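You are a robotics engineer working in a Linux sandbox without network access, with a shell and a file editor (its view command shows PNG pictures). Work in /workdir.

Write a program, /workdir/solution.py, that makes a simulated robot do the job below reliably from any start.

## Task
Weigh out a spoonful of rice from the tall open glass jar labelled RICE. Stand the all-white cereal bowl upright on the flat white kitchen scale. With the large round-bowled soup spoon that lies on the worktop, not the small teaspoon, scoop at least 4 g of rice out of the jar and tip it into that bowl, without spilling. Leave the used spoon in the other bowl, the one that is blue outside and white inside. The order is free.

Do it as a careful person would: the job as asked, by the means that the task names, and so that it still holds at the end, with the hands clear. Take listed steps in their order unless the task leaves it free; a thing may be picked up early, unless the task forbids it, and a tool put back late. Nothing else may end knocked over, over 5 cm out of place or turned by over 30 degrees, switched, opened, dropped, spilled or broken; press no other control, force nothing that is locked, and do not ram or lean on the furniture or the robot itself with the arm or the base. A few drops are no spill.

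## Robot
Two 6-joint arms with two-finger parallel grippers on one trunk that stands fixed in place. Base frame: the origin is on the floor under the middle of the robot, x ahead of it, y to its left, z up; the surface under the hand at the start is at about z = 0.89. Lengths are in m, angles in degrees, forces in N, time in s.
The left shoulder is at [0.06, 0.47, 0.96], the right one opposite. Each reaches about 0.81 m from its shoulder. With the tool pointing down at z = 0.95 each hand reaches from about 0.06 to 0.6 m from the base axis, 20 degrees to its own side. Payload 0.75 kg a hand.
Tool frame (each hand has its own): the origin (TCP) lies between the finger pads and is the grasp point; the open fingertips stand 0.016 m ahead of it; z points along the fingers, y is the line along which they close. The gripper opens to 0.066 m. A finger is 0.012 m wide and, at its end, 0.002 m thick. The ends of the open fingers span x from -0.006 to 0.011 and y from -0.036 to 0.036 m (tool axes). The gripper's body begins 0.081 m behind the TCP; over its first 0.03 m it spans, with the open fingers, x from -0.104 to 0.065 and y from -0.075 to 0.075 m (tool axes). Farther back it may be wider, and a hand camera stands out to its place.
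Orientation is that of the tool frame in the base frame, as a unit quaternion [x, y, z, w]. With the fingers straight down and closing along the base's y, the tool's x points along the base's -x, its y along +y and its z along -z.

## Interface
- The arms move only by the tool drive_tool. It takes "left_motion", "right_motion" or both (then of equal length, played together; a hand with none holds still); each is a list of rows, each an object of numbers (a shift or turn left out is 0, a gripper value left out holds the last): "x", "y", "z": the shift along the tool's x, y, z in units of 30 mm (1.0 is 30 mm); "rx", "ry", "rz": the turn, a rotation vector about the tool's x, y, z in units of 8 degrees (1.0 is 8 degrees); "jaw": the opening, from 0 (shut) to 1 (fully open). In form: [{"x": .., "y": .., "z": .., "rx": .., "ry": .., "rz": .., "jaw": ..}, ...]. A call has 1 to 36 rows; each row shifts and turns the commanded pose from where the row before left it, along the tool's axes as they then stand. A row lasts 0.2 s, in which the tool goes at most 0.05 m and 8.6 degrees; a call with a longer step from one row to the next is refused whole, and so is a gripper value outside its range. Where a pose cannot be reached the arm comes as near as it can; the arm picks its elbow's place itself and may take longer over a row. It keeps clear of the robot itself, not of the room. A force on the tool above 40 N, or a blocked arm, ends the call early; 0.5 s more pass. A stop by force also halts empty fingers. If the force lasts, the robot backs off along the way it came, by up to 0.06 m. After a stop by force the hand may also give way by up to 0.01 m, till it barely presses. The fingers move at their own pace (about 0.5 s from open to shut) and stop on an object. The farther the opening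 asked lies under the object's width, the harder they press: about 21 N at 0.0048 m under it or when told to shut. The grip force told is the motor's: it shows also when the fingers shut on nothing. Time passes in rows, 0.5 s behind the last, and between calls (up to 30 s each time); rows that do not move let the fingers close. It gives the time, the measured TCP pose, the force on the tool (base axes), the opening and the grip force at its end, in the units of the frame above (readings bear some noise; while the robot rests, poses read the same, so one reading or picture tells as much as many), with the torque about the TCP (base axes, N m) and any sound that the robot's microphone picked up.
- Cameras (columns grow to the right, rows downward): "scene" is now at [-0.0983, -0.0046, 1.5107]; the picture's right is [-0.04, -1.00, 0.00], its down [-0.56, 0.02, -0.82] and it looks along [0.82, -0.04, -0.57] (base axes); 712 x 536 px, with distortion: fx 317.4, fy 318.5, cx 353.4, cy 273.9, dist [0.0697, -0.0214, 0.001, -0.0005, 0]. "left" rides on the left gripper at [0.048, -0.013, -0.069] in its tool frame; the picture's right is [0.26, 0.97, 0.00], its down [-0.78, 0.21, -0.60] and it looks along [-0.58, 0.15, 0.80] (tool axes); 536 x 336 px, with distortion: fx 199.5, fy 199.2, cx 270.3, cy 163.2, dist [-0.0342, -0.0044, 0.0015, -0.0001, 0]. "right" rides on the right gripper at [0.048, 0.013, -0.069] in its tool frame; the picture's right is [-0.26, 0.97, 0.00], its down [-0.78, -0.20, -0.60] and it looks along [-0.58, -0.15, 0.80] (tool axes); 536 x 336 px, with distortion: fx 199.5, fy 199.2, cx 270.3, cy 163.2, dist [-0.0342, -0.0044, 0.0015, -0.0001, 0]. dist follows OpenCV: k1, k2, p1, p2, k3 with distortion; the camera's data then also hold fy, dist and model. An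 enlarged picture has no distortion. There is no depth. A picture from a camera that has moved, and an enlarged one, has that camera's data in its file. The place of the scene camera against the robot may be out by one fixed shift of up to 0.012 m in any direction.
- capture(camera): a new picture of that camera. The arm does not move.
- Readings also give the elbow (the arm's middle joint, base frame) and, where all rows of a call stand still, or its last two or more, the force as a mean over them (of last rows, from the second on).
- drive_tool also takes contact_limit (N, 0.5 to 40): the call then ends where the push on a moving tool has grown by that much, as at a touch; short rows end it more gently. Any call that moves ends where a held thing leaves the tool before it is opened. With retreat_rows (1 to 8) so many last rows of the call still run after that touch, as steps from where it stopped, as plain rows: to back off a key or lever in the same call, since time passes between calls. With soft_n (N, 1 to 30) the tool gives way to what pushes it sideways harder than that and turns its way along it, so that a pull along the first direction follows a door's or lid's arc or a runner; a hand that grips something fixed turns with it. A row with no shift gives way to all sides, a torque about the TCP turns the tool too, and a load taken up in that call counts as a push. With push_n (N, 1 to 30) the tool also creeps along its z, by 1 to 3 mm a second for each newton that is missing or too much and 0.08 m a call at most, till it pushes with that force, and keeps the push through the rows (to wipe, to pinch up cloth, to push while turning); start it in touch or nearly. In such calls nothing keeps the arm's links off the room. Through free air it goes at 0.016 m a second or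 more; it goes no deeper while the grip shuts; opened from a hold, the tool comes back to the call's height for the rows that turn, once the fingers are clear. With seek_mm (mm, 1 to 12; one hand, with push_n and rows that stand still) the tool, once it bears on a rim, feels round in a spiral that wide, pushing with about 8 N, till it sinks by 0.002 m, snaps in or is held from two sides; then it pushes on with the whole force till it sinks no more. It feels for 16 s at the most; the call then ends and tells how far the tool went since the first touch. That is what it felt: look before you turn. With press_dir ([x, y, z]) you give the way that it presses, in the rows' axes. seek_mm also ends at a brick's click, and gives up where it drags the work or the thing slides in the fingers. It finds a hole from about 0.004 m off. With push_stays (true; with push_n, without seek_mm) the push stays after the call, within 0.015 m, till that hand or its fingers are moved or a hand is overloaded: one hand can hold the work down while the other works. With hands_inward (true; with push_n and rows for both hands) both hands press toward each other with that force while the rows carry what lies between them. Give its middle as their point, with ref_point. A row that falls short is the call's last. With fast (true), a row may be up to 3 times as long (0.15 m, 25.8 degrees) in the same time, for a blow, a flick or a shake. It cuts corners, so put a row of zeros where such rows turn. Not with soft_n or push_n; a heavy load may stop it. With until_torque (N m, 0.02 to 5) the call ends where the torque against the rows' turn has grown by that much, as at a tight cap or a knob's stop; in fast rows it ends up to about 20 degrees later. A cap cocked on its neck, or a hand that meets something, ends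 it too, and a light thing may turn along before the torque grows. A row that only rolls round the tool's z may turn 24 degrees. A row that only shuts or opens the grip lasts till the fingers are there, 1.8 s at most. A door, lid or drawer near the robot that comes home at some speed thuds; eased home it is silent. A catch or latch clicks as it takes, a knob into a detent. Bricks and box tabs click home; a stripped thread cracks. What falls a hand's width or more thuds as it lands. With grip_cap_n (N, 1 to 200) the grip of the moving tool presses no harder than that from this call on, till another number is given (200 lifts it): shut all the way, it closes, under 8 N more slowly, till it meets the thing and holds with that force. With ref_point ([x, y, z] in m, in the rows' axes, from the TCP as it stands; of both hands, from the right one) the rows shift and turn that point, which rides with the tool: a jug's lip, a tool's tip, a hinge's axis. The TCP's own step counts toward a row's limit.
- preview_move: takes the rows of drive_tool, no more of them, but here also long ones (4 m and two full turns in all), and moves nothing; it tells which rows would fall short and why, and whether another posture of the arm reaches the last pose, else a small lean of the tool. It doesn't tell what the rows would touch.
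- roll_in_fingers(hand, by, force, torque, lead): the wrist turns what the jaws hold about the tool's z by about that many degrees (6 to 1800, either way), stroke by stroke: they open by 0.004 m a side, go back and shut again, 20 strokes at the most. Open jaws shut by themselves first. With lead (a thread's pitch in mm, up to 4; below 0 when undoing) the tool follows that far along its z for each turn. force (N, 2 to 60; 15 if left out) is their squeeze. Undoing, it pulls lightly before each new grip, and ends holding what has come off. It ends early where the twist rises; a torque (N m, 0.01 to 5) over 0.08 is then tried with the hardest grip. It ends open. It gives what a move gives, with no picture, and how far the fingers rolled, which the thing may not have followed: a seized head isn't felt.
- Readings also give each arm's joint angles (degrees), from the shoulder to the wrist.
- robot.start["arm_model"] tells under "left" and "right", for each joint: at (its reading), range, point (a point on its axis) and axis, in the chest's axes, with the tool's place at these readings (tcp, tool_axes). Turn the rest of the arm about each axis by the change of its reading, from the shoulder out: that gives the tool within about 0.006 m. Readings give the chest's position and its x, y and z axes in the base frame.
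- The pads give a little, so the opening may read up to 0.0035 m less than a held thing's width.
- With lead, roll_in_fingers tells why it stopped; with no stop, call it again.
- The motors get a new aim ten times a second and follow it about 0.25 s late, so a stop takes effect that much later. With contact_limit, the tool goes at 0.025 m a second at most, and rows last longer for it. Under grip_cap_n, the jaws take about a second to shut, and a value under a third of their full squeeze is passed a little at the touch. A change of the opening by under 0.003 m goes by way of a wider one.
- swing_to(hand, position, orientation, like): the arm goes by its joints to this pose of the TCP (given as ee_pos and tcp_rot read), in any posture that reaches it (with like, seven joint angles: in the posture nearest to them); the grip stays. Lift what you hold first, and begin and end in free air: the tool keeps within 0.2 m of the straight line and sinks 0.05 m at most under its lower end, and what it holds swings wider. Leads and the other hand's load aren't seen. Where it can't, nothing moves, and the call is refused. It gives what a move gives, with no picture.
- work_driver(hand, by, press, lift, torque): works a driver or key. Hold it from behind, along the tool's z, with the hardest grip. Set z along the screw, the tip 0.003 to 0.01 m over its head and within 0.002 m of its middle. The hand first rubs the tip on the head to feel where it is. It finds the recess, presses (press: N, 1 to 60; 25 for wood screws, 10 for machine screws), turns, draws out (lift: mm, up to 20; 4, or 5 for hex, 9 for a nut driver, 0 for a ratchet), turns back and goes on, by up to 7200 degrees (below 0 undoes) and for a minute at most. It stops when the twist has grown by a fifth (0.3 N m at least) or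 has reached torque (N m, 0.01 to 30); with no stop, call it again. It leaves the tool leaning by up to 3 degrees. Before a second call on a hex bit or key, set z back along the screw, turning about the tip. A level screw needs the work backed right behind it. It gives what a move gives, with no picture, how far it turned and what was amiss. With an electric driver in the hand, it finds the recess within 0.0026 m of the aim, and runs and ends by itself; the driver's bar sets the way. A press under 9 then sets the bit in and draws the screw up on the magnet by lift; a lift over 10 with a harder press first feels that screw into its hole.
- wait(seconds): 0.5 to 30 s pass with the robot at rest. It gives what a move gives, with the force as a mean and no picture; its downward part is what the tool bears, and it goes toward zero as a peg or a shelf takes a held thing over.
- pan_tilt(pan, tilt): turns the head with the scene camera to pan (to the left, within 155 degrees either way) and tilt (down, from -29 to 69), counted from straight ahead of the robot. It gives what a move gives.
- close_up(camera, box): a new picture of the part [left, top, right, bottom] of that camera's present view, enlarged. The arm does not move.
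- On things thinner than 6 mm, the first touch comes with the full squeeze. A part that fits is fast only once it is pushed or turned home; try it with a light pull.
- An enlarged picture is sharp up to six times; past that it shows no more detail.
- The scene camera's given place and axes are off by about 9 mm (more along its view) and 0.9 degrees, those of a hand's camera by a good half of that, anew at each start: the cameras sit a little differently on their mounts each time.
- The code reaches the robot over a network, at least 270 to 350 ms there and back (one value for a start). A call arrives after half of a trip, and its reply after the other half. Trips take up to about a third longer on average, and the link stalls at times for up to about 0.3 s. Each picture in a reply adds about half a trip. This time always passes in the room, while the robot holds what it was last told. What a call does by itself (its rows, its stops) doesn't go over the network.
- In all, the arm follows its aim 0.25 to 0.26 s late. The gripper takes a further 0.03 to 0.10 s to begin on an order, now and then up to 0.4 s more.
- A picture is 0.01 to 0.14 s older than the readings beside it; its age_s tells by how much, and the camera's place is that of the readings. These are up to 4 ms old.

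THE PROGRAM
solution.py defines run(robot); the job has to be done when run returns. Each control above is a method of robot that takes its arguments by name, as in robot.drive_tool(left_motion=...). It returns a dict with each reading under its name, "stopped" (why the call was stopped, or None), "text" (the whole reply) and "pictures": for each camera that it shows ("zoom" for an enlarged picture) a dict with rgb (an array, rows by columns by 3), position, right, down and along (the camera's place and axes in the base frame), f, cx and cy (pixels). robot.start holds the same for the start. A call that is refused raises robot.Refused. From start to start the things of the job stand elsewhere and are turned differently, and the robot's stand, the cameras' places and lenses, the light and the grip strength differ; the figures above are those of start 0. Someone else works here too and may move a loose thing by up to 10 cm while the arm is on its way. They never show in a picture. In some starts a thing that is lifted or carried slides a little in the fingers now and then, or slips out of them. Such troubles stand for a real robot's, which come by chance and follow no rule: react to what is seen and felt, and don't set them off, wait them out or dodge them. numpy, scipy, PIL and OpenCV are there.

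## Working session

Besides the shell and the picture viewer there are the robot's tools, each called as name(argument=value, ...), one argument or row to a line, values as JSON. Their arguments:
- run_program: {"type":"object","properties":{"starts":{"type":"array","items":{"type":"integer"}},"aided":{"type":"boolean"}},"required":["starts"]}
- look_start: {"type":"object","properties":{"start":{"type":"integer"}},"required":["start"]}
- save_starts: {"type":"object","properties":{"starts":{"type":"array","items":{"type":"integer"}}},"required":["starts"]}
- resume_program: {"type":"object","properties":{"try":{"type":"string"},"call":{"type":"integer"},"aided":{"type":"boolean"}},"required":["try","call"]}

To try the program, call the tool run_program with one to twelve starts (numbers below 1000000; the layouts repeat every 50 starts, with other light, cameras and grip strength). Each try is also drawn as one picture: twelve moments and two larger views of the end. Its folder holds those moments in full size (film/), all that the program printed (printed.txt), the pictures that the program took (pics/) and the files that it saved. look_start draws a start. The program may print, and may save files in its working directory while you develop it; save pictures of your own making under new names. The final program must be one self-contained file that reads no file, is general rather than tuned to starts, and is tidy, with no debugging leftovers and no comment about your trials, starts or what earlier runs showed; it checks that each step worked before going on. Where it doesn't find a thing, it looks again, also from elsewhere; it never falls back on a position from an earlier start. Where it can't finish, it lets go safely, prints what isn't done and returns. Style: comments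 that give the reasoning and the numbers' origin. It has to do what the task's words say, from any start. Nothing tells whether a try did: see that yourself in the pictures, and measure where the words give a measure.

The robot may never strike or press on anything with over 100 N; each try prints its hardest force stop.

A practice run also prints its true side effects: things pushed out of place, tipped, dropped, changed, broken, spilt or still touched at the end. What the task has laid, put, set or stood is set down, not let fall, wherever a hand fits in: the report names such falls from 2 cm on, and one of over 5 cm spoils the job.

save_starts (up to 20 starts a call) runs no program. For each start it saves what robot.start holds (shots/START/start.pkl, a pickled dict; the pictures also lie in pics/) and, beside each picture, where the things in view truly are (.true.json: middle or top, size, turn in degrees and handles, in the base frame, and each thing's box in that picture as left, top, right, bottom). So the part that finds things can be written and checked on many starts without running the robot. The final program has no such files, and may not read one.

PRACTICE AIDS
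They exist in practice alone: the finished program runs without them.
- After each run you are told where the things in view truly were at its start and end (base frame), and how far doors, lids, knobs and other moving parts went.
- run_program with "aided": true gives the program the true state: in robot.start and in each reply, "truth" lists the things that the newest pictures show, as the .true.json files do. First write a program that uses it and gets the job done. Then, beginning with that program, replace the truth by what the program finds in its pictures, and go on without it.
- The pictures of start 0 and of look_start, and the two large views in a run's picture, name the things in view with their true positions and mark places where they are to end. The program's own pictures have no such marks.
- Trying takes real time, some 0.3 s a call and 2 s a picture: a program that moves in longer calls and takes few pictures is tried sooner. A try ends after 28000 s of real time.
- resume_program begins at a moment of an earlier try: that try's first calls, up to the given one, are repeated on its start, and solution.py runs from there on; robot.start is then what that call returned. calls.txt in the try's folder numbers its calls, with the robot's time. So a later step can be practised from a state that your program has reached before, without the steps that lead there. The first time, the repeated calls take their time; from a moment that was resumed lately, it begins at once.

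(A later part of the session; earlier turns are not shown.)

```bash
cd /workdir; cat dev/src/f_job.py
```

```text
# ------------------------------------------------------------------ the job

LEAST_GRAMS = 5  # two readings rounded to the gram that lie 5 apart are at least 4 g apart
MOST_SPOONFULS, MOST_SETBACKS = 8, 12
BLIND_GRAMS = 2  # what a spoonful is counted as if the display can't be read: a third of a full one
STEEPEST = 53  # a dive at this pitch brings up about 9 g, one at 47 degrees 5 g
CARRY_Z = JAR_TOP + 0.055  # the spoon may truly be 0.02 m lower than it is read
CARRY_PITCH = 8  # rice stays on the spoon far beyond this, and the wrist keeps off its straight posture

# The pinch on the white bowl's rim, leaning with its wall, in the frame of the rim facing away from the arm.
RIM_GRIP = shift(-0.060, 0, -0.012) @ rot("y", -18) @ rot("z", 90) @ DOWN
FINGERTIPS = np.array([0.008, 0, 0.016])  # their corner that meets the worktop first
# Where the fingertips take the handle. Farther back, the laden spoon sinks about a weak grip
# (at -0.103 even the empty one needs 14 of its 21 N); farther forward, they meet the jar's mouth.
GRIP_X = -0.085
RESTING = shift(0.016, 0, -0.034) @ rot("y", 29)  # how the spoon comes to lie in a bowl, its handle on the rim
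BOWL_POINTS = np.r_[ring(BOWL_RADIUS)[::6], ring(0.03, -BOWL_HEIGHT)[::12]]


def held_at(gap):
    """Where the fingertips are along the spoon, told by the width of its tapered handle."""
    return np.interp(gap, (0.0055, 0.0073, 0.0082, 0.0093, 0.0105), (-0.062, -0.080, -0.094, -0.107, -0.120))


def fingertip_height(x, pitch):
    """How far fingertips at x lie above the dish's middle; they reach as far under the handle as the dish does."""
    return apply(rot("y", pitch), (x, 0, -DISH[2]))[2]


def spoon_grip(lean, turned=0, x=GRIP_X, tilt=0):
    """The tool in the spoon's frame: fingertips on the worktop, leaning toward the dish and tilted sideways."""
    return (shift(x, 0, 0.0003 * abs(tilt) - DISH[2]) @ rot("x", tilt) @ rot("y", -lean) @ rot("z", turned)
            @ DOWN @ shift(-FINGERTIPS))


# Grips from above, the surest first; the others make room beside the jar.
UPRIGHT_GRIPS = [spoon_grip(lean, turned, x, tilt) for x, tilt in ((GRIP_X, 0), (-0.103, 0), (GRIP_X, 12), (GRIP_X, -12))
                 for turned in (0, 180) for lean in (0, 20, -20)]


def lookout(spoon, grip):
    """A pose over a grip from which the hand's camera sees the dish; a hand turned round has to stand back."""
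    return spoon @ shift(0.07 if grip[1, 1] < 0 else 0, 0, 0.065) @ grip


def lying_like(seen):
    """The spoon as a hand's camera saw it, but with the height and tilt that the worktop gives it."""
    return shift(apply(seen, (GRIP_X, 0, 0))[:2], TABLE + DISH[2]) @ rot("z", bearing(seen[:2, 0])) @ shift(-GRIP_X, 0, 0)


def roll_of(spoon):
    return np.degrees(np.arcsin(spoon[2, 1]))


def scoop_path(steepest, x=GRIP_X):
    """The dish's way down into the jar and through the rice, as (forward, down from the mouth, pitch).

    The dish takes up only what its tip passes under, so it goes in at the near side
    and sweeps across, as deep as it can with the handle and the fingertips at x 4 mm off
    the mouth. The tip keeps as far off the wall, which widens under the neck.
    """
    def deepest(forward, pitch):
        handle = apply(rot("y", pitch), np.insert(HANDLE[:, :2], 1, 0, axis=1) - (0, 0, 0.0012 + 0.004))
        return min(np.interp(MOUTH_RADIUS + forward, -handle[:, 0], handle[:, 2]), fingertip_height(x, pitch) - 0.004)

    down = [(-0.006, 0, steepest - 10), (-0.009, 0.014, steepest)]
    sweep = [(s, deepest(s, p), p) for s, p in ((-0.009, steepest), (0.003, steepest), (0.017, steepest),
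                                                (0.018, (steepest + 38) / 2), (0.017, 38), (0.011, 33))]
    return down, sweep + [(0.005, 0.013, 27), (0, -0.003, 20), (0, -0.03, CARRY_PITCH + 4)]


class Job:
    def __init__(self, robot):
        self.left, self.right, self.eyes = Arm(robot, "left"), Arm(robot, "right"), Eyes(robot)
        self.seen = self.eyes.seen
        self.hold = None  # the spoon in the left tool's frame, as last seen
        self.empty = None  # the scale's reading with the empty bowl
        self.miss = np.zeros(2)  # how far from its place in the scene picture the hand last saw the white bowl
        self.roll = 0.0  # how far the lying spoon is rolled; it also rests at 17 degrees either way
        self.pinch = None  # where the left tool took the spoon
        self.laid = None  # the spoon as it was laid, from the blue bowl's middle
        self.grams, self.spoonfuls, self.laden = 0, 0, False

    # Looking round

    def park(self, arm):
        """Beside the worktop's middle and high up, out of the scene camera's view."""
        if arm.load is None:
            arm.travel(shift(0.27, 0.6 * arm.outward, 1.2) @ rot("y", -20) @ DOWN, self.eyes.posts())
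        else:
            self.carry(arm.facing(shift(0.42, 0.55, 1.15)) @ rot("y", CARRY_PITCH))

    def carry(self, goal):
        """Take the spoon somewhere; with rice on it, it goes straight and keeps level."""
        if self.laden:
            self.left.glide([goal], self.hold)
        else:
            self.left.travel(goal @ inv(self.hold), self.eyes.posts())

    def find(self, name):
        """Find a thing with the scene camera, else with the head turned, else with a free hand's camera."""
        for head in (None, (20, 38), (-20, 38), (0, 42)):
            if head:
                self.eyes.turn_head(*head)
            self.eyes.look("scene")
            if self.eyes.search(name, "scene"):
                return
            if name == "spoon":  # it can lie behind the jar, and turning the head doesn't change that
                break
        for arm in (self.left,) if name == "spoon" else (self.left, self.right):
            if arm.load is not None:
                continue
            for x, y in ((0.36, 0.48), (0.30, 0.30)):
                arm.travel(arm.camera_pose((x, y * arm.outward, 1.2), (0.46, 0.28 * arm.outward, TABLE)), self.eyes.posts())
                self.eyes.look(arm.side)
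                found = self.eyes.search(name, arm.side)
                if found:
                    break
            self.park(arm)
            if found:
                return
        raise Setback(f"the {name} isn't to be seen")

    def survey(self):
        self.park(self.right)
        self.park(self.left)
        self.eyes.turn_head(0, 42)
        for name in ("scale", "jar", "blue bowl"):
            self.find(name)
        self.find_white_bowl()

    def find_white_bowl(self):
        """Tell whether it stands on the middle of the scale."""
        self.find("white bowl")
        bowl, eye = self.seen["white bowl"], self.eyes.wide["scene"].eye
        raised = shift((eye - place(bowl)) * SCALE_HEIGHT / (eye[2] - bowl[2, 3])) @ bowl
        if (np.abs(apply(inv(self.seen["scale"]), place(raised))[:2]) < 0.085).all():
            self.seen["white bowl"] = raised

    def bowl_is_on_scale(self):
        return apart(self.seen["white bowl"], self.seen["scale"]) < 0.03

    def steer(self, arm, name, thing, within):
        """A thing as the hand's own camera sees it; that is true to the fingers whatever the arm's error.

        The search is wide enough to find a thing that was moved, rather than a poor likeness in its old place.
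        """
        kind = KINDS[name]
        spread = (0.12, 0.12, 0.025, 7 + kind.roll, 7, min(kind.turn, 15))
        support, T = fit([self.eyes.look(arm.side)], kind.shape, thing, spread, coarse=0.005, tries=150000)[0]
        if support < 0.42 or apart(T, thing) > within:
            raise Setback(f"the {name} is no longer where it was")
        return T

    # The white bowl

    def stand_bowl_on_scale(self):
        arm, eyes = self.right, self.eyes
        bowl = arm.facing(self.seen["white bowl"])
        arm.set_jaw(1.0)
        arm.travel(bowl @ RIM_GRIP @ shift(0, 0, -0.09), eyes.posts())
        bowl = self.steer(arm, "white bowl", bowl, 0.1)
        # If it isn't where the scene camera saw it, it was moved, or that camera is off; then a new look gives the same.
        earlier, self.miss = self.miss, (place(bowl) - place(self.seen["white bowl"]))[:2]
        if min(norm(self.miss), norm(self.miss - earlier)) > 0.022:
            raise Setback("the white bowl isn't where it was seen")
        arm.reach(bowl @ RIM_GRIP @ shift(0, 0, -0.04), jaw=0.7)
        bowl = self.steer(arm, "white bowl", bowl, 0.02)
        eyes.correct((place(bowl) - place(self.seen["white bowl"])) * (1, 1, 0))
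        arm.reach(bowl @ RIM_GRIP)
        arm.grip(apply(inv(RIM_GRIP), BOWL_POINTS))
        bowl = arm.facing(self.seen.pop("white bowl"))
        hold = inv(arm.pose) @ bowl

        def over_pan(height):
            middle = arm.facing(shift(0, 0, BOWL_HEIGHT + height) @ self.seen["scale"])
            for short in np.linspace(0, 0.025, 6):
                if arm.solve(middle @ shift(-short, 0, 0) @ inv(hold), spare=0.3) is not None:
                    break
            return middle @ shift(-short, 0, 0)

        arm.reach(shift(0, 0, 0.05) @ bowl, hold, within=0.01, speed=0.04)
        arm.reach(over_pan(0.032), hold, within=0.01, speed=0.1)
        eyes.look("scene")
        eyes.search("scale", "scene")
        arm.reach(over_pan(0.032), hold, within=0.01)
        arm.reach(over_pan(0.012), hold, speed=0.04)
        arm.press_down(2, 0.05)
        arm.release(0.5)
        arm.glide([arm.pose @ shift(0, 0, -0.07)])
        self.seen["white bowl"] = shift(0, 0, BOWL_HEIGHT) @ self.seen["scale"]
        self.park(arm)
        self.find_white_bowl()
        if not self.bowl_is_on_scale():
            raise Setback("the white bowl doesn't stand on the middle of the scale")

    def post_second_eye(self):
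        """Hold the right hand's camera to the right of the scale, looking across the scene camera's view.

        It is rolled so that its own finger doesn't hide the far part of the worktop.
        """
        pan = place(self.seen["scale"])
        self.right.set_jaw(1.0)
        post = self.right.camera_pose(pan + (0.01, -0.3, 0.36), pan + (0.01, -0.02, 0.03), roll=30)
        self.right.travel(post, self.eyes.posts())
        self.eyes.calibrate()

    # Taking the spoon

    def steepest_scoop(self, hold):
        """The steepest dive into the jar that the left arm reaches, with the spoon held so."""
        for steepest in range(STEEPEST, 38, -2):
            if self.left.follows([self.in_jar(*p) @ inv(hold) for p in sum(scoop_path(steepest), [])]):
                return steepest
        return 0

    def can_grip(self, spoon, grip, posts):
        poses = between([lookout(spoon, grip), shift(0, 0, 0.03) @ spoon @ grip, spoon @ grip], 0.02, 10)
        return self.left.follows(poses) and self.left.clearance(poses, posts) > 0.015

    def take_spoon(self):
        """Take the spoon so that it can scoop; it is laid otherwise first if it has to be."""
        # The hand leans toward the dish so that it stands upright at the dive. Past
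        # 52 degrees its camera would meet the worktop; a far jar needs all of that.
        grips = [spoon_grip(lean) for lean in (46, 52, 40, 34)]
        grips = [grip for grip in grips if self.steepest_scoop(inv(grip)) > 50] or [spoon_grip(52)]
        for _ in range(3):
            self.find("spoon")
            posts = np.r_[self.eyes.posts(), self.eyes.clutter()]
            self.sight_spoon(posts)
            grip = next((grip for grip in grips if self.can_grip(self.seen["spoon"], grip, posts)), None)
            if grip is not None:
                self.pinch_spoon(grip, posts, corrections=2)
                return self.left.glide([shift(0, 0, 0.035) @ self.left.pose])
            self.turn_spoon(grips[0], posts)
            self.park(self.left)
        raise Setback("the spoon doesn't come to lie where it can be taken")

    def sight_spoon(self, posts):
        """Look at the spoon from just above it, with the hand that is to take it."""
        arm, spoon = self.left, self.seen["spoon"]
        self.roll = 0.0
        arm.set_jaw(1.0)
        for above in (lookout(spoon, grip) for grip in UPRIGHT_GRIPS):
            if arm.solve(above) is not None and arm.clearance([above], posts) > 0.02:
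                arm.travel(above, posts)
                seen = self.steer(arm, "spoon", spoon, 0.05)
                self.seen["spoon"], self.roll = lying_like(seen), roll_of(seen)
                return

    def pinch_spoon(self, grip, posts, corrections=0):
        """Lift the spoon off the worktop; a grip that feels 7 mm off GRIP_X is corrected so many times."""
        arm, spoon = self.left, self.seen["spoon"]
        arm.travel(lookout(spoon, grip), posts)
        # The arm's error differs in this posture. A leaning hand's camera sees the spoon from
        # so low down that it doesn't tell how far ahead it lies.
        support, seen = fit([self.eyes.look("left")], spoon_shape, spoon, (0.003, 0.03, 0.025, 20, 7, 10), tries=40000)[0]
        if support < 0.33:
            raise Setback("the spoon is no longer where it was")
        # A handle pinched over 14 degrees askew slowly rolls onto its edge, so the hand tilts with it if it can.
        spoon, roll = lying_like(seen), np.clip((self.roll + roll_of(seen)) / 2, -13, 13)
        tilt = next((tilt for tilt in (roll, roll / 2) if self.can_grip(spoon, rot("x", tilt) @ grip, posts)), 0)
        self.pinch = spoon @ rot("x", tilt) @ grip
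        arm.glide([shift(0, 0, 0.03) @ self.pinch], jaw=0.6)
        for left in range(corrections, -1, -1):
            self.close_on_handle(apply(inv(grip), SPOON_POINTS))
            miss = GRIP_X - held_at(arm.gap)
            if abs(miss) < 0.007 or not left:
                break
            arm.release(0.4)
            arm.glide([shift(0, 0, 0.01) @ arm.pose], speed=0.03)
            self.pinch = shift(miss * spoon[:3, 0]) @ self.pinch
        self.hold, self.laden = inv(grip), False
        arm.glide([shift(0, 0, 0.025) @ arm.pose], speed=0.04)

    def close_on_handle(self, load):
        """Feel for the worktop twice: a tilted hand gets lower once its fingers are nearly shut."""
        arm = self.left
        arm.reach(shift(0, 0, 0.012) @ self.pinch, speed=0.03)
        for opening in (0.25, None):
            arm.press_down(4, 0.04)
            arm.drive([shift(0, 0, 0.003) @ arm.aim])  # eases the push, so that the fingertips can slide
            if opening:
                arm.set_jaw(opening)
        arm.grip(load, least_gap=0.003)  # rolled onto its edge, the handle gives 2 mm

    def put_spoon_down(self):
        """Lower the spoon the last bit onto the worktop, and let go."""
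        self.left.press_down(4, 0.08)
        self.left.release(0.6)
        self.left.glide([shift(0, 0, 0.05) @ self.left.pose])

    def put_spoon_back(self):
        self.left.travel(shift(0, 0, 0.07) @ self.pinch, self.eyes.posts())
        self.left.glide([shift(0, 0, 0.025) @ self.pinch], speed=0.04)
        self.put_spoon_down()

    def turn_spoon(self, final_grip, posts):
        """Lay the spoon, held from above, where the leaning hand can take it."""
        arm, spoon = self.left, self.seen["spoon"]
        grips = [grip for grip in UPRIGHT_GRIPS if self.can_grip(spoon, grip, posts)]
        pivot = shift(-0.075, 0, 0)
        start, ways = spoon @ pivot, []
        for move, askew in product(lattice(*[np.linspace(-0.12, 0.12, 9)] * 2, (0,)), (-60, -40, -25, 25)):
            end = arm.facing(shift(place(start) + move)) @ rot("z", askew)
            turn = wrap(bearing(end[:2, 0]) - bearing(start[:2, 0]))
            ways += [(norm(move) + 0.0004 * abs(t), move, t) for t in (turn, turn - 360 * np.sign(turn))]
        for _, move, turn in sorted(ways, key=lambda way: way[0]):
            way = [shift(k * move) @ start @ rot("z", k * turn) @ inv(pivot) for k in np.linspace(0, 1, 13)]
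            swept, laid = np.vstack([apply(T, SPOON_POINTS) for T in way]), apply(way[-1], SPOON_POINTS)
            room = min(0.025, distance_to(apply(spoon, SPOON_POINTS), posts).min() - 0.002)
            if (laid[:, 0].min() < self.eyes.front_edge() + 0.03 or distance_to(swept, posts).min() < room
                    or distance_to(laid, posts).min() < 0.04
                    or not all(self.can_grip(shift(d) @ way[-1], final_grip, posts)
                               for d in lattice((-0.015, 0.015), (-0.015, 0.015), (0,)))):
                continue
            for grip in grips:
                tools = [shift(0, 0, 0.025) @ T @ grip for T in way]
                if arm.follows(tools) and arm.clearance(tools, posts) > 0.015:
                    self.pinch_spoon(grip, posts)
                    error = shift(place(arm.pose) - place(tools[0]))
                    arm.glide([error @ T for T in tools], turn=35)
                    return self.put_spoon_down()
        raise Setback("there is no room to take the spoon")

    # Using the spoon

    def in_jar(self, forward, down, pitch):
        return self.left.facing(self.seen["jar"]) @ shift(forward, 0, MOUTH_OVER_RING - down) @ rot("y", pitch)

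    def over_jar(self):
        return self.in_jar(0, JAR_TOP - CARRY_Z, CARRY_PITCH)

    def see_hold(self, name, doubt):
        """Look where the spoon truly is, within doubt (m) of where it should be; tell whether it was seen."""
        tool = self.left.pose
        T = self.eyes.spoon_at(name, held_spoon_shape, [tool @ self.hold], doubt)
        if T is not None:
            self.hold = inv(tool) @ T
        return T is not None

    def see_laden_dish(self, name):
        """The same with rice on the spoon, which may have sunk it about the fingers.

        Only the dish's place is taken over: levelled again, such a spoon would sink on till it fell.
        """
        tool, fingers = self.left.pose, shift(GRIP_X, 0, 0)
        guesses = [tool @ self.hold @ fingers @ rot("y", sunk) @ inv(fingers) for sunk in (0, 22)]
        T = self.eyes.spoon_at(name, laden_spoon_shape, guesses, 0.03)
        if T is not None:
            self.hold = shift(place(inv(tool) @ T) - place(self.hold)) @ self.hold
        return T is not None

    def must_see_hold(self, name):
        """Look twice; a spoon that has shifted too far in the fingers is put down, to be taken anew."""
        for nudge in (0, 0.02):
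            if nudge:
                self.left.glide([shift(0, 0, nudge) @ self.left.pose])
            if self.see_hold(name, 0.035):
                return
        self.put_spoon_back()
        raise Setback("the spoon wasn't seen where the hand should hold it")

    def scoop(self):
        arm = self.left
        if held_at(arm.gap) > -0.07:  # then the dish would hardly reach the rice
            self.put_spoon_back()
            raise Setback("the spoon is held too short")
        self.carry(self.over_jar())
        self.must_see_hold("jar")
        level_hold, level_pitch = self.hold, CARRY_PITCH
        arm.reach(self.in_jar(-0.003, -0.032, 35), self.hold)
        if not self.see_hold("jar", 0.02):
            self.must_see_hold("jar")
        steepest = self.steepest_scoop(self.hold)
        if not steepest:
            raise Setback("the jar is too far off to scoop")
        down, rest = scoop_path(steepest, held_at(arm.gap))
        arm.reach(self.in_jar(-0.003, -0.028, 35), self.hold, speed=0.03)
        arm.glide([self.in_jar(*p) for p in down], self.hold, speed=0.03, turn=15)
        self.see_hold("jar", 0.01)
        # The arm's error changes with its posture: go from that of the steep spoon back to that of the level one.
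        steep_pitch, tools = down[-1][2], []
        for p in rest:
            share = np.clip((steep_pitch - p[2]) / (steep_pitch - level_pitch), 0, 1)
            tools.append(self.in_jar(*p) @ inv(blend(self.hold, level_hold, share)))
        self.hold, self.laden = level_hold, True
        arm.glide(tools, speed=0.025, turn=12)
        # A dish that is still in the mouth would pull the jar over on the way to the bowl.
        arm.glide([shift(0, 0, 0.02) @ self.over_jar()], self.hold, speed=0.04)
        if not self.see_laden_dish("jar"):
            arm.glide([shift(0, 0, 0.04) @ arm.pose], speed=0.04)

    def best_path(self, path_of, options, posts):
        """Of the spoon's paths that the arm can follow, the first with ample room, else the roomiest."""
        best = (0.005, None)
        for option in options:
            tools = [T @ inv(self.hold) for T in between(path_of(*option), 0.03, 15)]
            if self.left.follows(tools):
                best = max(best, (self.left.clearance(tools, posts), option), key=lambda b: b[0])
                if best[0] > 0.035:
                    break
        if best[1] is None:
            raise Setback("the left hand has no room at the bowl")
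        return best[1]

    def pour(self):
        arm = self.left

        def path(short, side, askew):
            # The rice leaves between 50 and 75 degrees of roll, by the lower edge and a
            # little forward. The rising pitch keeps the handle off the rim.
            bowl = arm.facing(self.seen["white bowl"]) @ rot("z", askew) @ shift(-short, 0.013 * side, 0)
            above = bowl @ shift(-0.02, 0, CARRY_Z - bowl[2, 3]) @ rot("y", CARRY_PITCH)
            return [above] + [bowl @ shift(0, 0, z) @ rot("y", pitch) @ rot("x", side * roll) for z, pitch, roll in (
                (0.045, CARRY_PITCH, 0), (0.032, 10, 25), (0.025, 16, 50), (0.022, 21, 75), (0.022, 23, 100))]

        option = self.best_path(path, product((0.01, 0.03), (1, -1), (10, 5, 0, 20, 30, -10, 40, -20, 50, -30)),
                                self.eyes.posts())
        self.carry(path(*option)[0])
        self.see_laden_dish("white bowl")  # if the rice hides its outline, the hold seen at the jar is good enough
        poses = path(*option)
        arm.glide(poses, self.hold, speed=0.04, turn=18)
        self.spoonfuls, self.laden = self.spoonfuls + 1, False
        arm.glide([poses[-1]] * 4 + poses[::-1], self.hold, turn=35)
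        self.park(arm)

    def weigh(self):
        """The scale's reading, or None if no camera can make it out."""
        for camera in ("scene", "scene", "right") if self.eyes.calibrated else ("scene",) * 3:
            grams = self.eyes.read_scale(camera)
            if grams is not None:
                return grams
        return None

    def weigh_out_rice(self):
        while self.grams < LEAST_GRAMS and self.spoonfuls < MOST_SPOONFULS:
            if not self.laden:
                self.scoop()
            self.pour()
            now = self.weigh()
            self.grams = BLIND_GRAMS * self.spoonfuls if None in (now, self.empty) else now - self.empty

    def lay_spoon_in_blue_bowl(self):
        arm = self.left

        def path(pitch, askew):
            # The dish goes down to 6 mm over where it will rest, as far as the fingertips keep 8 mm over the rim.
            low = max(-0.028, 0.008 - fingertip_height(held_at(arm.gap), pitch))
            bowl = arm.facing(self.seen["blue bowl"]) @ rot("z", askew)
            return [bowl @ shift(0.013, 0, z) @ rot("y", pitch) for z in (0.05, low)]

        option = self.best_path(path, product((36, 31, 26, 21), sorted(range(-70, 80, 10), key=abs)),
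                                self.eyes.posts(but=["blue bowl"]))
        self.carry(path(*option)[0])
        self.must_see_hold("blue bowl")
        above, inside = path(*option)
        arm.glide([above, inside], self.hold, speed=0.04)
        arm.reach(inside, self.hold)
        arm.release(0.4)
        self.laid, self.laden = rot("z", bearing(inside[:2, 0])) @ RESTING, False
        arm.rise(0.07)

    def spoon_is_in_blue_bowl(self):
        if self.laid is not None and not self.eyes.sees_spoon_near(shift(place(self.seen["blue bowl"])) @ self.laid):
            self.laid = None
        return self.laid is not None

    # The whole

    def carry_on(self):
        """Look round, then do whatever is still to be done; tell whether there was nothing."""
        self.survey()
        bowl_stands, spoon_lies = self.bowl_is_on_scale(), self.spoon_is_in_blue_bowl()
        if not bowl_stands:
            self.stand_bowl_on_scale()
        if not self.spoonfuls:
            self.empty = self.weigh()
        if not spoon_lies:
            self.post_second_eye()
            if self.left.load is None:
                self.take_spoon()
            self.weigh_out_rice()
            self.lay_spoon_in_blue_bowl()
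        return bowl_stands and spoon_lies

    def back_off(self, arm):
        """After a setback, rise clear of everything. The bowl is set down, and so is a spoon that has rolled."""
        rolled, arm.least_gap = not arm.holds(), ANY_GAP
        if not arm.holds():
            arm.load = None
        elif arm is self.right:
            arm.load = None
            with suppress(Setback):
                arm.press_down(2, 0.25)
        with suppress(Setback):
            lowest = apply(arm.pose, HAND_POINTS if arm.load is None else arm.load)[:, 2].min()
            if lowest < CARRY_Z:
                if arm.load is None:
                    arm.set_jaw(0.6)
                arm.rise(min(CARRY_Z + 0.02 - lowest, 0.12))
        with suppress(Setback):
            if norm(place(arm.aim) - place(arm.pose)) > 0.03:
                arm.swing(arm.joints)  # brings a stray aim back to where the arm is
            if rolled and arm.load is not None:
                self.put_spoon_back()

    def give_up(self):
        """Get rid of the spoon gently, and take the hands away."""
        for way in (self.lay_spoon_in_blue_bowl, self.put_spoon_back):
            with suppress(Setback):
                if self.left.load is not None:
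                    way()
        for arm in (self.left, self.right):
            with suppress(Setback):
                self.park(arm)

    def report(self):
        if not ("white bowl" in self.seen and "scale" in self.seen and self.bowl_is_on_scale()):
            print("Not done: the white bowl doesn't stand on the scale.")
        if self.grams < LEAST_GRAMS:
            print(f"Not done: only {self.grams} g of rice are in the white bowl.")
        if self.laid is None:
            print("Not done: the spoon doesn't lie in the blue bowl.")


def run(robot):
    job = Job(robot)
    for _ in range(MOST_SETBACKS):
        try:
            if job.carry_on():
                break
        except Setback as setback:
            print("Setback:", setback)
            job.back_off(job.left)
            job.back_off(job.right)
    else:
        job.give_up()
    job.report()
```

```bash
cd /workdir; cat dev/src/a_geom.py dev/src/b_things.py dev/src/e_eyes.py
```

```text
"""Weigh out a spoonful of rice.

The right hand stands the white bowl on the scale and then holds its camera as a
second eye beside the scene camera. The left hand takes the soup spoon, scoops,
tips the rice into the bowl till the scale shows enough, and lays the spoon in
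the blue bowl.

The arms lie up to 2 cm and 6 degrees from where they are read, so every close
move is steered by pictures taken just before it: the outline of each thing is
fitted to the edges in them. Poses are 4 x 4 matrices in the base frame; lengths
are in m and angles in degrees.
"""
from collections import namedtuple
from contextlib import suppress
from itertools import product

import cv2
import numpy as np
from scipy.optimize import least_squares
from scipy.spatial.transform import Rotation

inv, norm = np.linalg.inv, np.linalg.norm
RNG = np.random.default_rng(0)


class Setback(Exception):
    """A step didn't work; after a new look it can be tried again."""


# ---------------------------------------------------------------- geometry

def shift(*xyz):
    T = np.eye(4)
    T[:3, 3] = np.hstack(xyz)
    return T


def rot(axis, degrees=1.0):
    """A turn about "x", "y" or "z", or by a multiple of a rotation vector."""
    if isinstance(axis, str):
        axis = np.eye(3)["xyz".index(axis)]
    T = np.eye(4)
    T[:3, :3] = Rotation.from_rotvec(np.multiply(axis, degrees), degrees=True).as_matrix()
    return T


def place(T):
    return T[:3, 3]


def turn_of(T):
    return Rotation.from_matrix(T[:3, :3]).as_rotvec(degrees=True)


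def apply(T, points):
    return np.asarray(points) @ T[:3, :3].T + T[:3, 3]


def unit(v):
    return v / norm(v, axis=-1, keepdims=True)


def bearing(v):
    return np.degrees(np.arctan2(v[1], v[0]))


def wrap(degrees):
    return (degrees + 180) % 360 - 180


def apart(A, B):
    """The distance between two poses, seen from above."""
    return norm(A[:2, 3] - B[:2, 3])


def blend(A, B, share):
    T = A @ rot(turn_of(inv(A) @ B), share)
    T[:3, 3] = place(A) + share * (place(B) - place(A))
    return T


def between(poses, step, turn):
    """Close-set poses on straight lines through the given ones."""
    out = poses[:1]
    for A, B in zip(poses, poses[1:]):
        n = int(max(norm(place(B) - place(A)) / step, norm(turn_of(inv(A) @ B)) / turn)) + 1
        out += [blend(A, B, (k + 1) / n) for k in range(n)]
    return out


def lattice(xs, ys, zs):
    return np.array(list(product(xs, ys, zs)), float)


def distance_to(points, posts):
    """Each point's distance to the nearest upright cylinder (x, y, radius, top)."""
    posts = np.reshape(posts, (-1, 4))
    side = norm(points[:, None, :2] - posts[:, :2], axis=2) - posts[:, 2]
    above = points[:, None, 2] - posts[:, 3]
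    outside = np.hypot(np.maximum(side, 0), np.maximum(above, 0))
    return (outside + np.minimum(np.maximum(side, above), 0)).min(1, initial=1.0)


# -------------------------------------------------------------- the things
# Sizes are measured on the things. A shape is a function of the eye's place in
# the thing's frame; it gives the edges seen from there as rows of a point and
# a direction.

TABLE = 0.89

# Bowls: the origin is the middle of the rim.
BOWL_HEIGHT, BOWL_RADIUS = 0.061, 0.0641
BOWL_WALL = ((0.0650, 0), (0.0634, -0.010), (0.0590, -0.022), (0.0508, -0.036), (0.040, -0.047), (0.030, -0.054))

# Jar: its glass mouth is nearly invisible, so the origin is the middle of the
# wire ring round its neck. The rice lies 0.05 m under the mouth.
RING_HEIGHT, RING_RADIUS = 0.1425, 0.0363
MOUTH_OVER_RING, MOUTH_RADIUS = 0.0155, 0.0325
JAR_RADIUS, JAR_TOP = 0.045, TABLE + RING_HEIGHT + MOUTH_OVER_RING

# Scale: the origin is the middle of the pan; the display lies toward -x.
SCALE_HEIGHT, SCALE_FRONT, DISPLAY_X = 0.018, -0.128, -0.104

# Spoon: the origin is the middle of its dish at rim level, x points to the tip.
# The handle is given as x, z and half its width.
DISH = np.array([0.024, 0.0225, 0.0135])
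HANDLE = np.array([(-0.025, 0.0010, 0.0034), (-0.034, 0.0023, 0.0026), (-0.044, 0.0033, 0.0026),
                   (-0.058, 0.0019, 0.0027), (-0.078, -0.0023, 0.0035), (-0.098, -0.0059, 0.0044),
                   (-0.115, -0.0101, 0.0054), (-0.132, -0.0121, 0.0059), (-0.147, -0.0111, 0.0048)])
SPOON_POINTS = np.r_[lattice((-0.015, 0.02), (-0.018, 0.018), (-0.008,)), lattice((-0.05, -0.1, -0.15), (0,), (-0.01,))]


def ring(radius, z=0.0):
    a = np.linspace(0, 2 * np.pi, 48, endpoint=False)
    return np.c_[radius * np.cos(a), radius * np.sin(a), np.full(48, z)]


def line(points, step, closed=False):
    """Evenly spaced edge points along a line."""
    if closed:
        points = np.r_[points, points[:1]]
    s = np.r_[0, np.cumsum(norm(np.diff(points, axis=0), axis=1))]
    t = np.linspace(0, s[-1], round(s[-1] / step) + 2)
    p = np.column_stack([np.interp(t, s, column) for column in points.T])
    return np.c_[(p[1:] + p[:-1]) / 2, unit(np.diff(p, axis=0))]


def silhouette(points, eye, step):
    """The outline of a convex body."""
    ahead = unit(points.mean(0) - eye)
    right, down = np.linalg.svd(ahead[None])[2][1:]
    rays = points - eye
    flat = np.c_[rays @ right, rays @ down] / (rays @ ahead)[:, None]
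    hull = cv2.convexHull(np.float32(1000 * flat), returnPoints=False)[:, 0]
    return line(points[hull], step, closed=True)


def strip(middle, eye, half_width, half_height):
    """Both edges of a rod with an oval cross-section."""
    across = unit(np.cross(middle[:, :3] - eye, middle[:, 3:]))
    level = (across * unit(np.cross((0, 0, 1), middle[:, 3:]))).sum(1) ** 2
    half = np.sqrt(half_width ** 2 * level + half_height ** 2 * (1 - level))[:, None]
    return np.vstack([np.c_[middle[:, :3] + side * half * across, middle[:, 3:]] for side in (1, -1)])


def bowl_shape(eye):
    wall = silhouette(np.vstack([ring(r, z) for r, z in BOWL_WALL]), eye, 0.008)
    return np.r_[strip(line(ring(BOWL_RADIUS), 0.01, closed=True), eye, 0.0011, 0.0011), wall[wall[:, 2] < -0.004]]


def ring_shape(eye):
    return strip(line(ring(RING_RADIUS), 0.005, closed=True), eye, 0.0012, 0.0012)


def jar_shape(eye):
    """The ring, and the sides and foot of the rice under it."""
    rice = silhouette(np.r_[ring(0.042, -0.035), ring(0.042, 0.004 - RING_HEIGHT)], eye, 0.005)
    return np.r_[ring_shape(eye), rice[rice[:, 2] < -0.037]]


def display_shape(eye):
    """The display and the tare button beside it."""
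    display = lattice((-0.012, 0.012), (-0.030, 0.030), (0,))[[0, 1, 3, 2]] + (DISPLAY_X, 0, 0)
    button = ring(0.009, 0.002) + (DISPLAY_X, -0.055, 0)
    return np.r_[line(display, 0.004, closed=True), line(button, 0.003, closed=True)]


def scale_shape(eye):
    corners = np.vstack([ring(0.02) + c for c in lattice((SCALE_FRONT + 0.02, 0.072), (-0.065, 0.065), (-0.001,))])
    return np.r_[display_shape(eye), silhouette(corners, eye, 0.014)]


def spoon_shape(eye):
    dish = np.vstack([ring(np.sqrt(1 - k ** 1.3), -k) for k in (0, 0.2, 0.45, 0.7, 0.9, 0.99)]) * DISH
    outer, rim = silhouette(dish, eye, 0.004), line(dish[:48], 0.004, closed=True)
    inner = rim[norm(rim[:, None, :3] - outer[:, :3], axis=2).min(1) > 0.003]
    middle = line(np.insert(HANDLE[:, :2], 1, 0, axis=1), 0.005)
    sides = strip(middle, eye, np.interp(-middle[:, 0], -HANDLE[:, 0], HANDLE[:, 2]), 0.0012)
    end = line(ring(HANDLE[-1, 2])[14:35] + np.insert(HANDLE[-1, :2], 1, 0), 0.002)
    return np.r_[outer, inner, sides, end]


def held_spoon_shape(eye):
    """The part of the spoon that lies ahead of the fingers."""
    edges = spoon_shape(eye)
    return edges[edges[:, 0] > -0.072]


def laden_spoon_shape(eye):
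    """The same without the dish's far rim, which the rice hides."""
    edges = held_spoon_shape(eye)
    return edges[(edges[:, 0] < -DISH[0]) | (edges[:, :2] @ unit(eye[:2]) > -0.002) | (edges[:, 2] < -0.002)]


# ------------------------------------------------------------ finding things

# turn, roll: how far it may be turned or lie on its side, either way; least: the
# support that a true find has; test: what tells it from other things of its shape.
Kind = namedtuple("Kind", "shape height turn roll least test")
KINDS = {
    "white bowl": Kind(bowl_shape, BOWL_HEIGHT, 0, 0, 0.40, lambda view, T: blueness(view, T) < 0.15),
    "blue bowl": Kind(bowl_shape, BOWL_HEIGHT, 0, 0, 0.40, lambda view, T: blueness(view, T) > 0.15),
    "jar": Kind(jar_shape, RING_HEIGHT, 0, 0, 0.40, lambda view, T: graininess(view, T) > 0.1),
    "scale": Kind(scale_shape, SCALE_HEIGHT, 45, 0, 0.40, lambda view, T: True),
    "spoon": Kind(spoon_shape, DISH[2], 180, 18, 0.55, lambda view, T: darkness(view, T) < 0.72),
}
RIMS = {"jar": ring_shape, "white bowl": bowl_shape, "blue bowl": bowl_shape}
# Where things are looked for, as middle and half size: as far as both hands reach, or the left one.
WORKTOP, LEFT_WORKTOP = ((0.48, 0.0), (0.30, 0.62)), ((0.47, 0.3), (0.25, 0.33))


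def around(shape, T, margin):
    """Points that enclose a thing's outline with a margin."""
    outline = apply(T, shape(apply(inv(T), (0, 0, 1.5)))[:, :3])
    return np.vstack([outline + margin * side for side in np.r_[np.eye(3), -np.eye(3)]])


class Eyes:
    """The cameras, and where the things were last seen."""

    def __init__(self, robot):
        self.robot = robot
        self.offset = np.zeros(3)  # from the scene camera's given place to its true one
        self.wide, self.seen = {}, {}
        self.forget_calibration()

    def forget_calibration(self):
        self.fix = {"scene": shift(self.offset), "left": np.eye(4), "right": np.eye(4)}
        self.calibrated = False

    def correct(self, error):
        """Shift the scene camera, and with it what it has seen along the worktop."""
        self.offset = self.offset + error
        self.seen.update({name: shift(error[:2], 0) @ T for name, T in self.seen.items()})
        self.forget_calibration()

    def turn_head(self, pan, tilt):
        self.robot.pan_tilt(pan=pan, tilt=tilt)
        self.forget_calibration()

    def look(self, camera):
        self.wide[camera] = View(self.robot.capture(camera=camera)["pictures"][camera], self.fix[camera])
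        return self.wide[camera]

    def close_up(self, camera, points):
        """An enlarged picture of the points, from a camera that hasn't moved since its last look."""
        reply = self.robot.close_up(camera=camera, box=self.wide[camera].box_round(points))
        return View(reply["pictures"]["zoom"], self.fix[camera])

    def search(self, name, camera):
        """Look for a thing all over the worktop; tell whether it was found."""
        kind, wide = KINDS[name], self.wide[camera]
        z = TABLE + kind.height
        lean = 2 if camera == "scene" else 6  # how far that camera's axes may be off
        middle, half = LEFT_WORKTOP if name == "spoon" else WORKTOP
        if name == "spoon" and camera == "scene":  # its handle is thinner than a pixel of the whole picture
            wide = self.close_up(camera, lattice(*np.c_[np.subtract(middle, half), np.add(middle, half)], (z,)))
        likely = fit([wide], kind.shape, shift(middle, z), (*half, 0, 0, 0, kind.turn),
                     coarse=0.007, fine=0.002, tries=30000 + 600 * kind.turn)
        for _, rough in [f for f in likely if kind.test(wide, f[1])][:4]:
            view = self.close_up(camera, around(kind.shape, rough, 0.025))
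            support, T = fit([view], kind.shape, rough, (0.03, 0.03, 0.03, lean + kind.roll, lean, min(kind.turn, 8)))[0]
            if support > kind.least and kind.test(view, T):
                if (name, camera) == ("scale", "scene"):  # large enough to tell the camera's true height
                    self.correct(np.array([0, 0, z - T[2, 3]]))
                    T[2, 3] = z
                # Its height is known better than its distance.
                ray = place(T) - view.eye
                self.seen[name] = shift(view.eye + ray * (z - view.eye[2]) / ray[2]) @ rot("z", bearing(T[:2, 0]))
                return True
        return False

    def posts(self, but=()):
        """The things as upright cylinders to keep clear of."""
        posts = []
        for name, T in self.seen.items():
            if name in but or name == "spoon":
                continue
            if name == "scale":
                posts += [(*apply(T, (x, 0, 0))[:2], 0.1, T[2, 3]) for x in (-0.06, 0.025)]
            else:
                posts.append((*T[:2, 3], JAR_RADIUS, JAR_TOP) if name == "jar" else (*T[:2, 3], BOWL_RADIUS, T[2, 3]))
        return np.reshape(posts, (-1, 4))

    def clutter(self):
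        """Posts for whatever else darkens the worktop near the spoon, taken to be as tall as a mug."""
        view, spoon = self.wide["scene"], self.seen["spoon"]
        steps = np.arange(-0.4, 0.4, 0.015)
        cells = lattice(steps, steps, (TABLE,)) + place(spoon) * (1, 1, 0)
        cells = cells[cells[:, 0] > self.front_edge() + 0.01]
        grey = view.sample(cv2.blur(view.rgb, (5, 5)), cells).mean(1)
        cells = cells[(0 < grey) & (grey < 0.5 * np.median(grey[norm(cells - place(spoon), axis=1) < 0.2]))]
        known = np.r_[self.posts(), [(*apply(spoon, (x, 0, 0))[:2], 0.02, TABLE) for x in np.linspace(0, -0.15, 6)]]
        for share in np.linspace(0, 0.3, 12):  # leave out what the known things hide
            cells = cells[distance_to(cells + share * (view.eye - cells), known) > 0.02]
        return np.c_[cells[:, :2], np.tile((0.01, TABLE + 0.1), (len(cells), 1))]

    def front_edge(self):
        """The worktop reaches at least as far forward as the scale that stands on it."""
        return apply(self.seen["scale"], (SCALE_FRONT, 0, 0))[0]

    def calibrate(self):
        """Make the scene camera and the right hand's camera agree, by the three rims that both see.

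        The rims are level and of known size and height, which leaves only a common
        shift and turn along the worktop open; the cameras' given poses settle that.
        """
        self.forget_calibration()
        cameras, names, sightings = ("scene", "right"), list(RIMS), []
        for c, camera in enumerate(cameras):
            eye, lean = self.look(camera).eye, (2, 7)[c]
            for n, name in enumerate(names):
                doubt = 0.03 + np.radians(lean) * norm(place(self.seen[name]) - eye)
                view = self.close_up(camera, around(RIMS[name], self.seen[name], doubt))
                support, T = fit([view], RIMS[name], self.seen[name], (doubt, doubt, doubt, lean, lean, 0), tries=60000)[0]
                if support > 0.35:
                    sightings.append((c, n, T))
        if len(sightings) < 2 * len(names):
            raise Setback("the two cameras don't both see the jar and the bowls")
        eyes = [self.wide[camera].eye for camera in cameras]

        def unpack(x):
            fixes = [shift(eye + p[:3]) @ rot(p[3:]) @ shift(-eye) for eye, p in zip(eyes, x[:12].reshape(2, 6))]
            return fixes, [shift(d, 0) @ self.seen[name] for name, d in zip(names, x[12:].reshape(-1, 2))]

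        def misfits(x):
            fixes, rims = unpack(x)
            out = [x[:12] / np.repeat([0.009, 0.9, 0.012, 4], 3)]  # how far each camera's pose tends to be off
            for c, n, T in sightings:
                miss, ray = apply(fixes[c], place(T)) - place(rims[n]), unit(place(T) - eyes[c])
                # A rim's direction is seen to 0.5 mm, its distance to 10 mm, its tilt to 1 degree.
                out += [(miss - 0.95 * ray * (miss @ ray)) / 0.0005, (fixes[c] @ T)[:2, 2] / np.radians(1)]
            return np.hstack(out)

        result = least_squares(misfits, np.zeros(12 + 2 * len(names)))
        if np.abs(result.fun).max() > 5:
            raise Setback("the two cameras disagree")
        fixes, rims = unpack(result.x)
        self.seen.update(zip(names, rims))
        for camera, fix in zip(cameras, fixes):
            self.fix[camera] = fix @ self.fix[camera]
            self.wide[camera] = View(self.wide[camera].picture, self.fix[camera])
        self.calibrated = True

    def spoon_at(self, name, shape, guesses, doubt):
        """The held spoon's pose over a rim, within doubt (m) of a guess, or None; the rim must still be in place."""
        rim = self.seen[name]
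        points = np.vstack([around(RIMS[name], rim, 0.015)] + [around(shape, guess, doubt) for guess in guesses])
        views = [self.close_up(camera, points) for camera in ("scene", "right")]
        support, T = fit(views, RIMS[name], rim, (0.015, 0.015, 0, 0, 0, 0), tries=1000)[0]
        if support < 0.4:
            raise Setback(f"the {name} is no longer where it was")
        self.seen[name] = T
        spread = doubt * np.array([1, 1, 1, 900, 400, 400])  # a spoon rolls more easily than it turns
        support, T = max((fit(views, shape, guess, spread, tries=40000)[0] for guess in guesses), key=lambda f: f[0])
        if (name, shape) == ("jar", held_spoon_shape):  # the dive leaves only millimetres: each camera must show it well
            support = min(view.shows(shape, T) for view in views)
        return T if support > 0.4 else None

    def sees_spoon_near(self, guess):
        view = self.close_up("scene", around(spoon_shape, guess, 0.04))
        return fit([view], spoon_shape, guess, (0.025, 0.025, 0.02, 25, 10, 30), tries=60000)[0][0] > 0.4

    def read_scale(self, camera):
        """The grams on the display, or None."""
        self.look(camera)
        view = self.close_up(camera, around(display_shape, self.seen["scale"], 0.02))
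        support, T = fit([view], display_shape, self.seen["scale"], (0.03, 0.03, 0.02, 0, 0, 4))[0]
        return grams_on(view, T) if support > 0.6 else None
```

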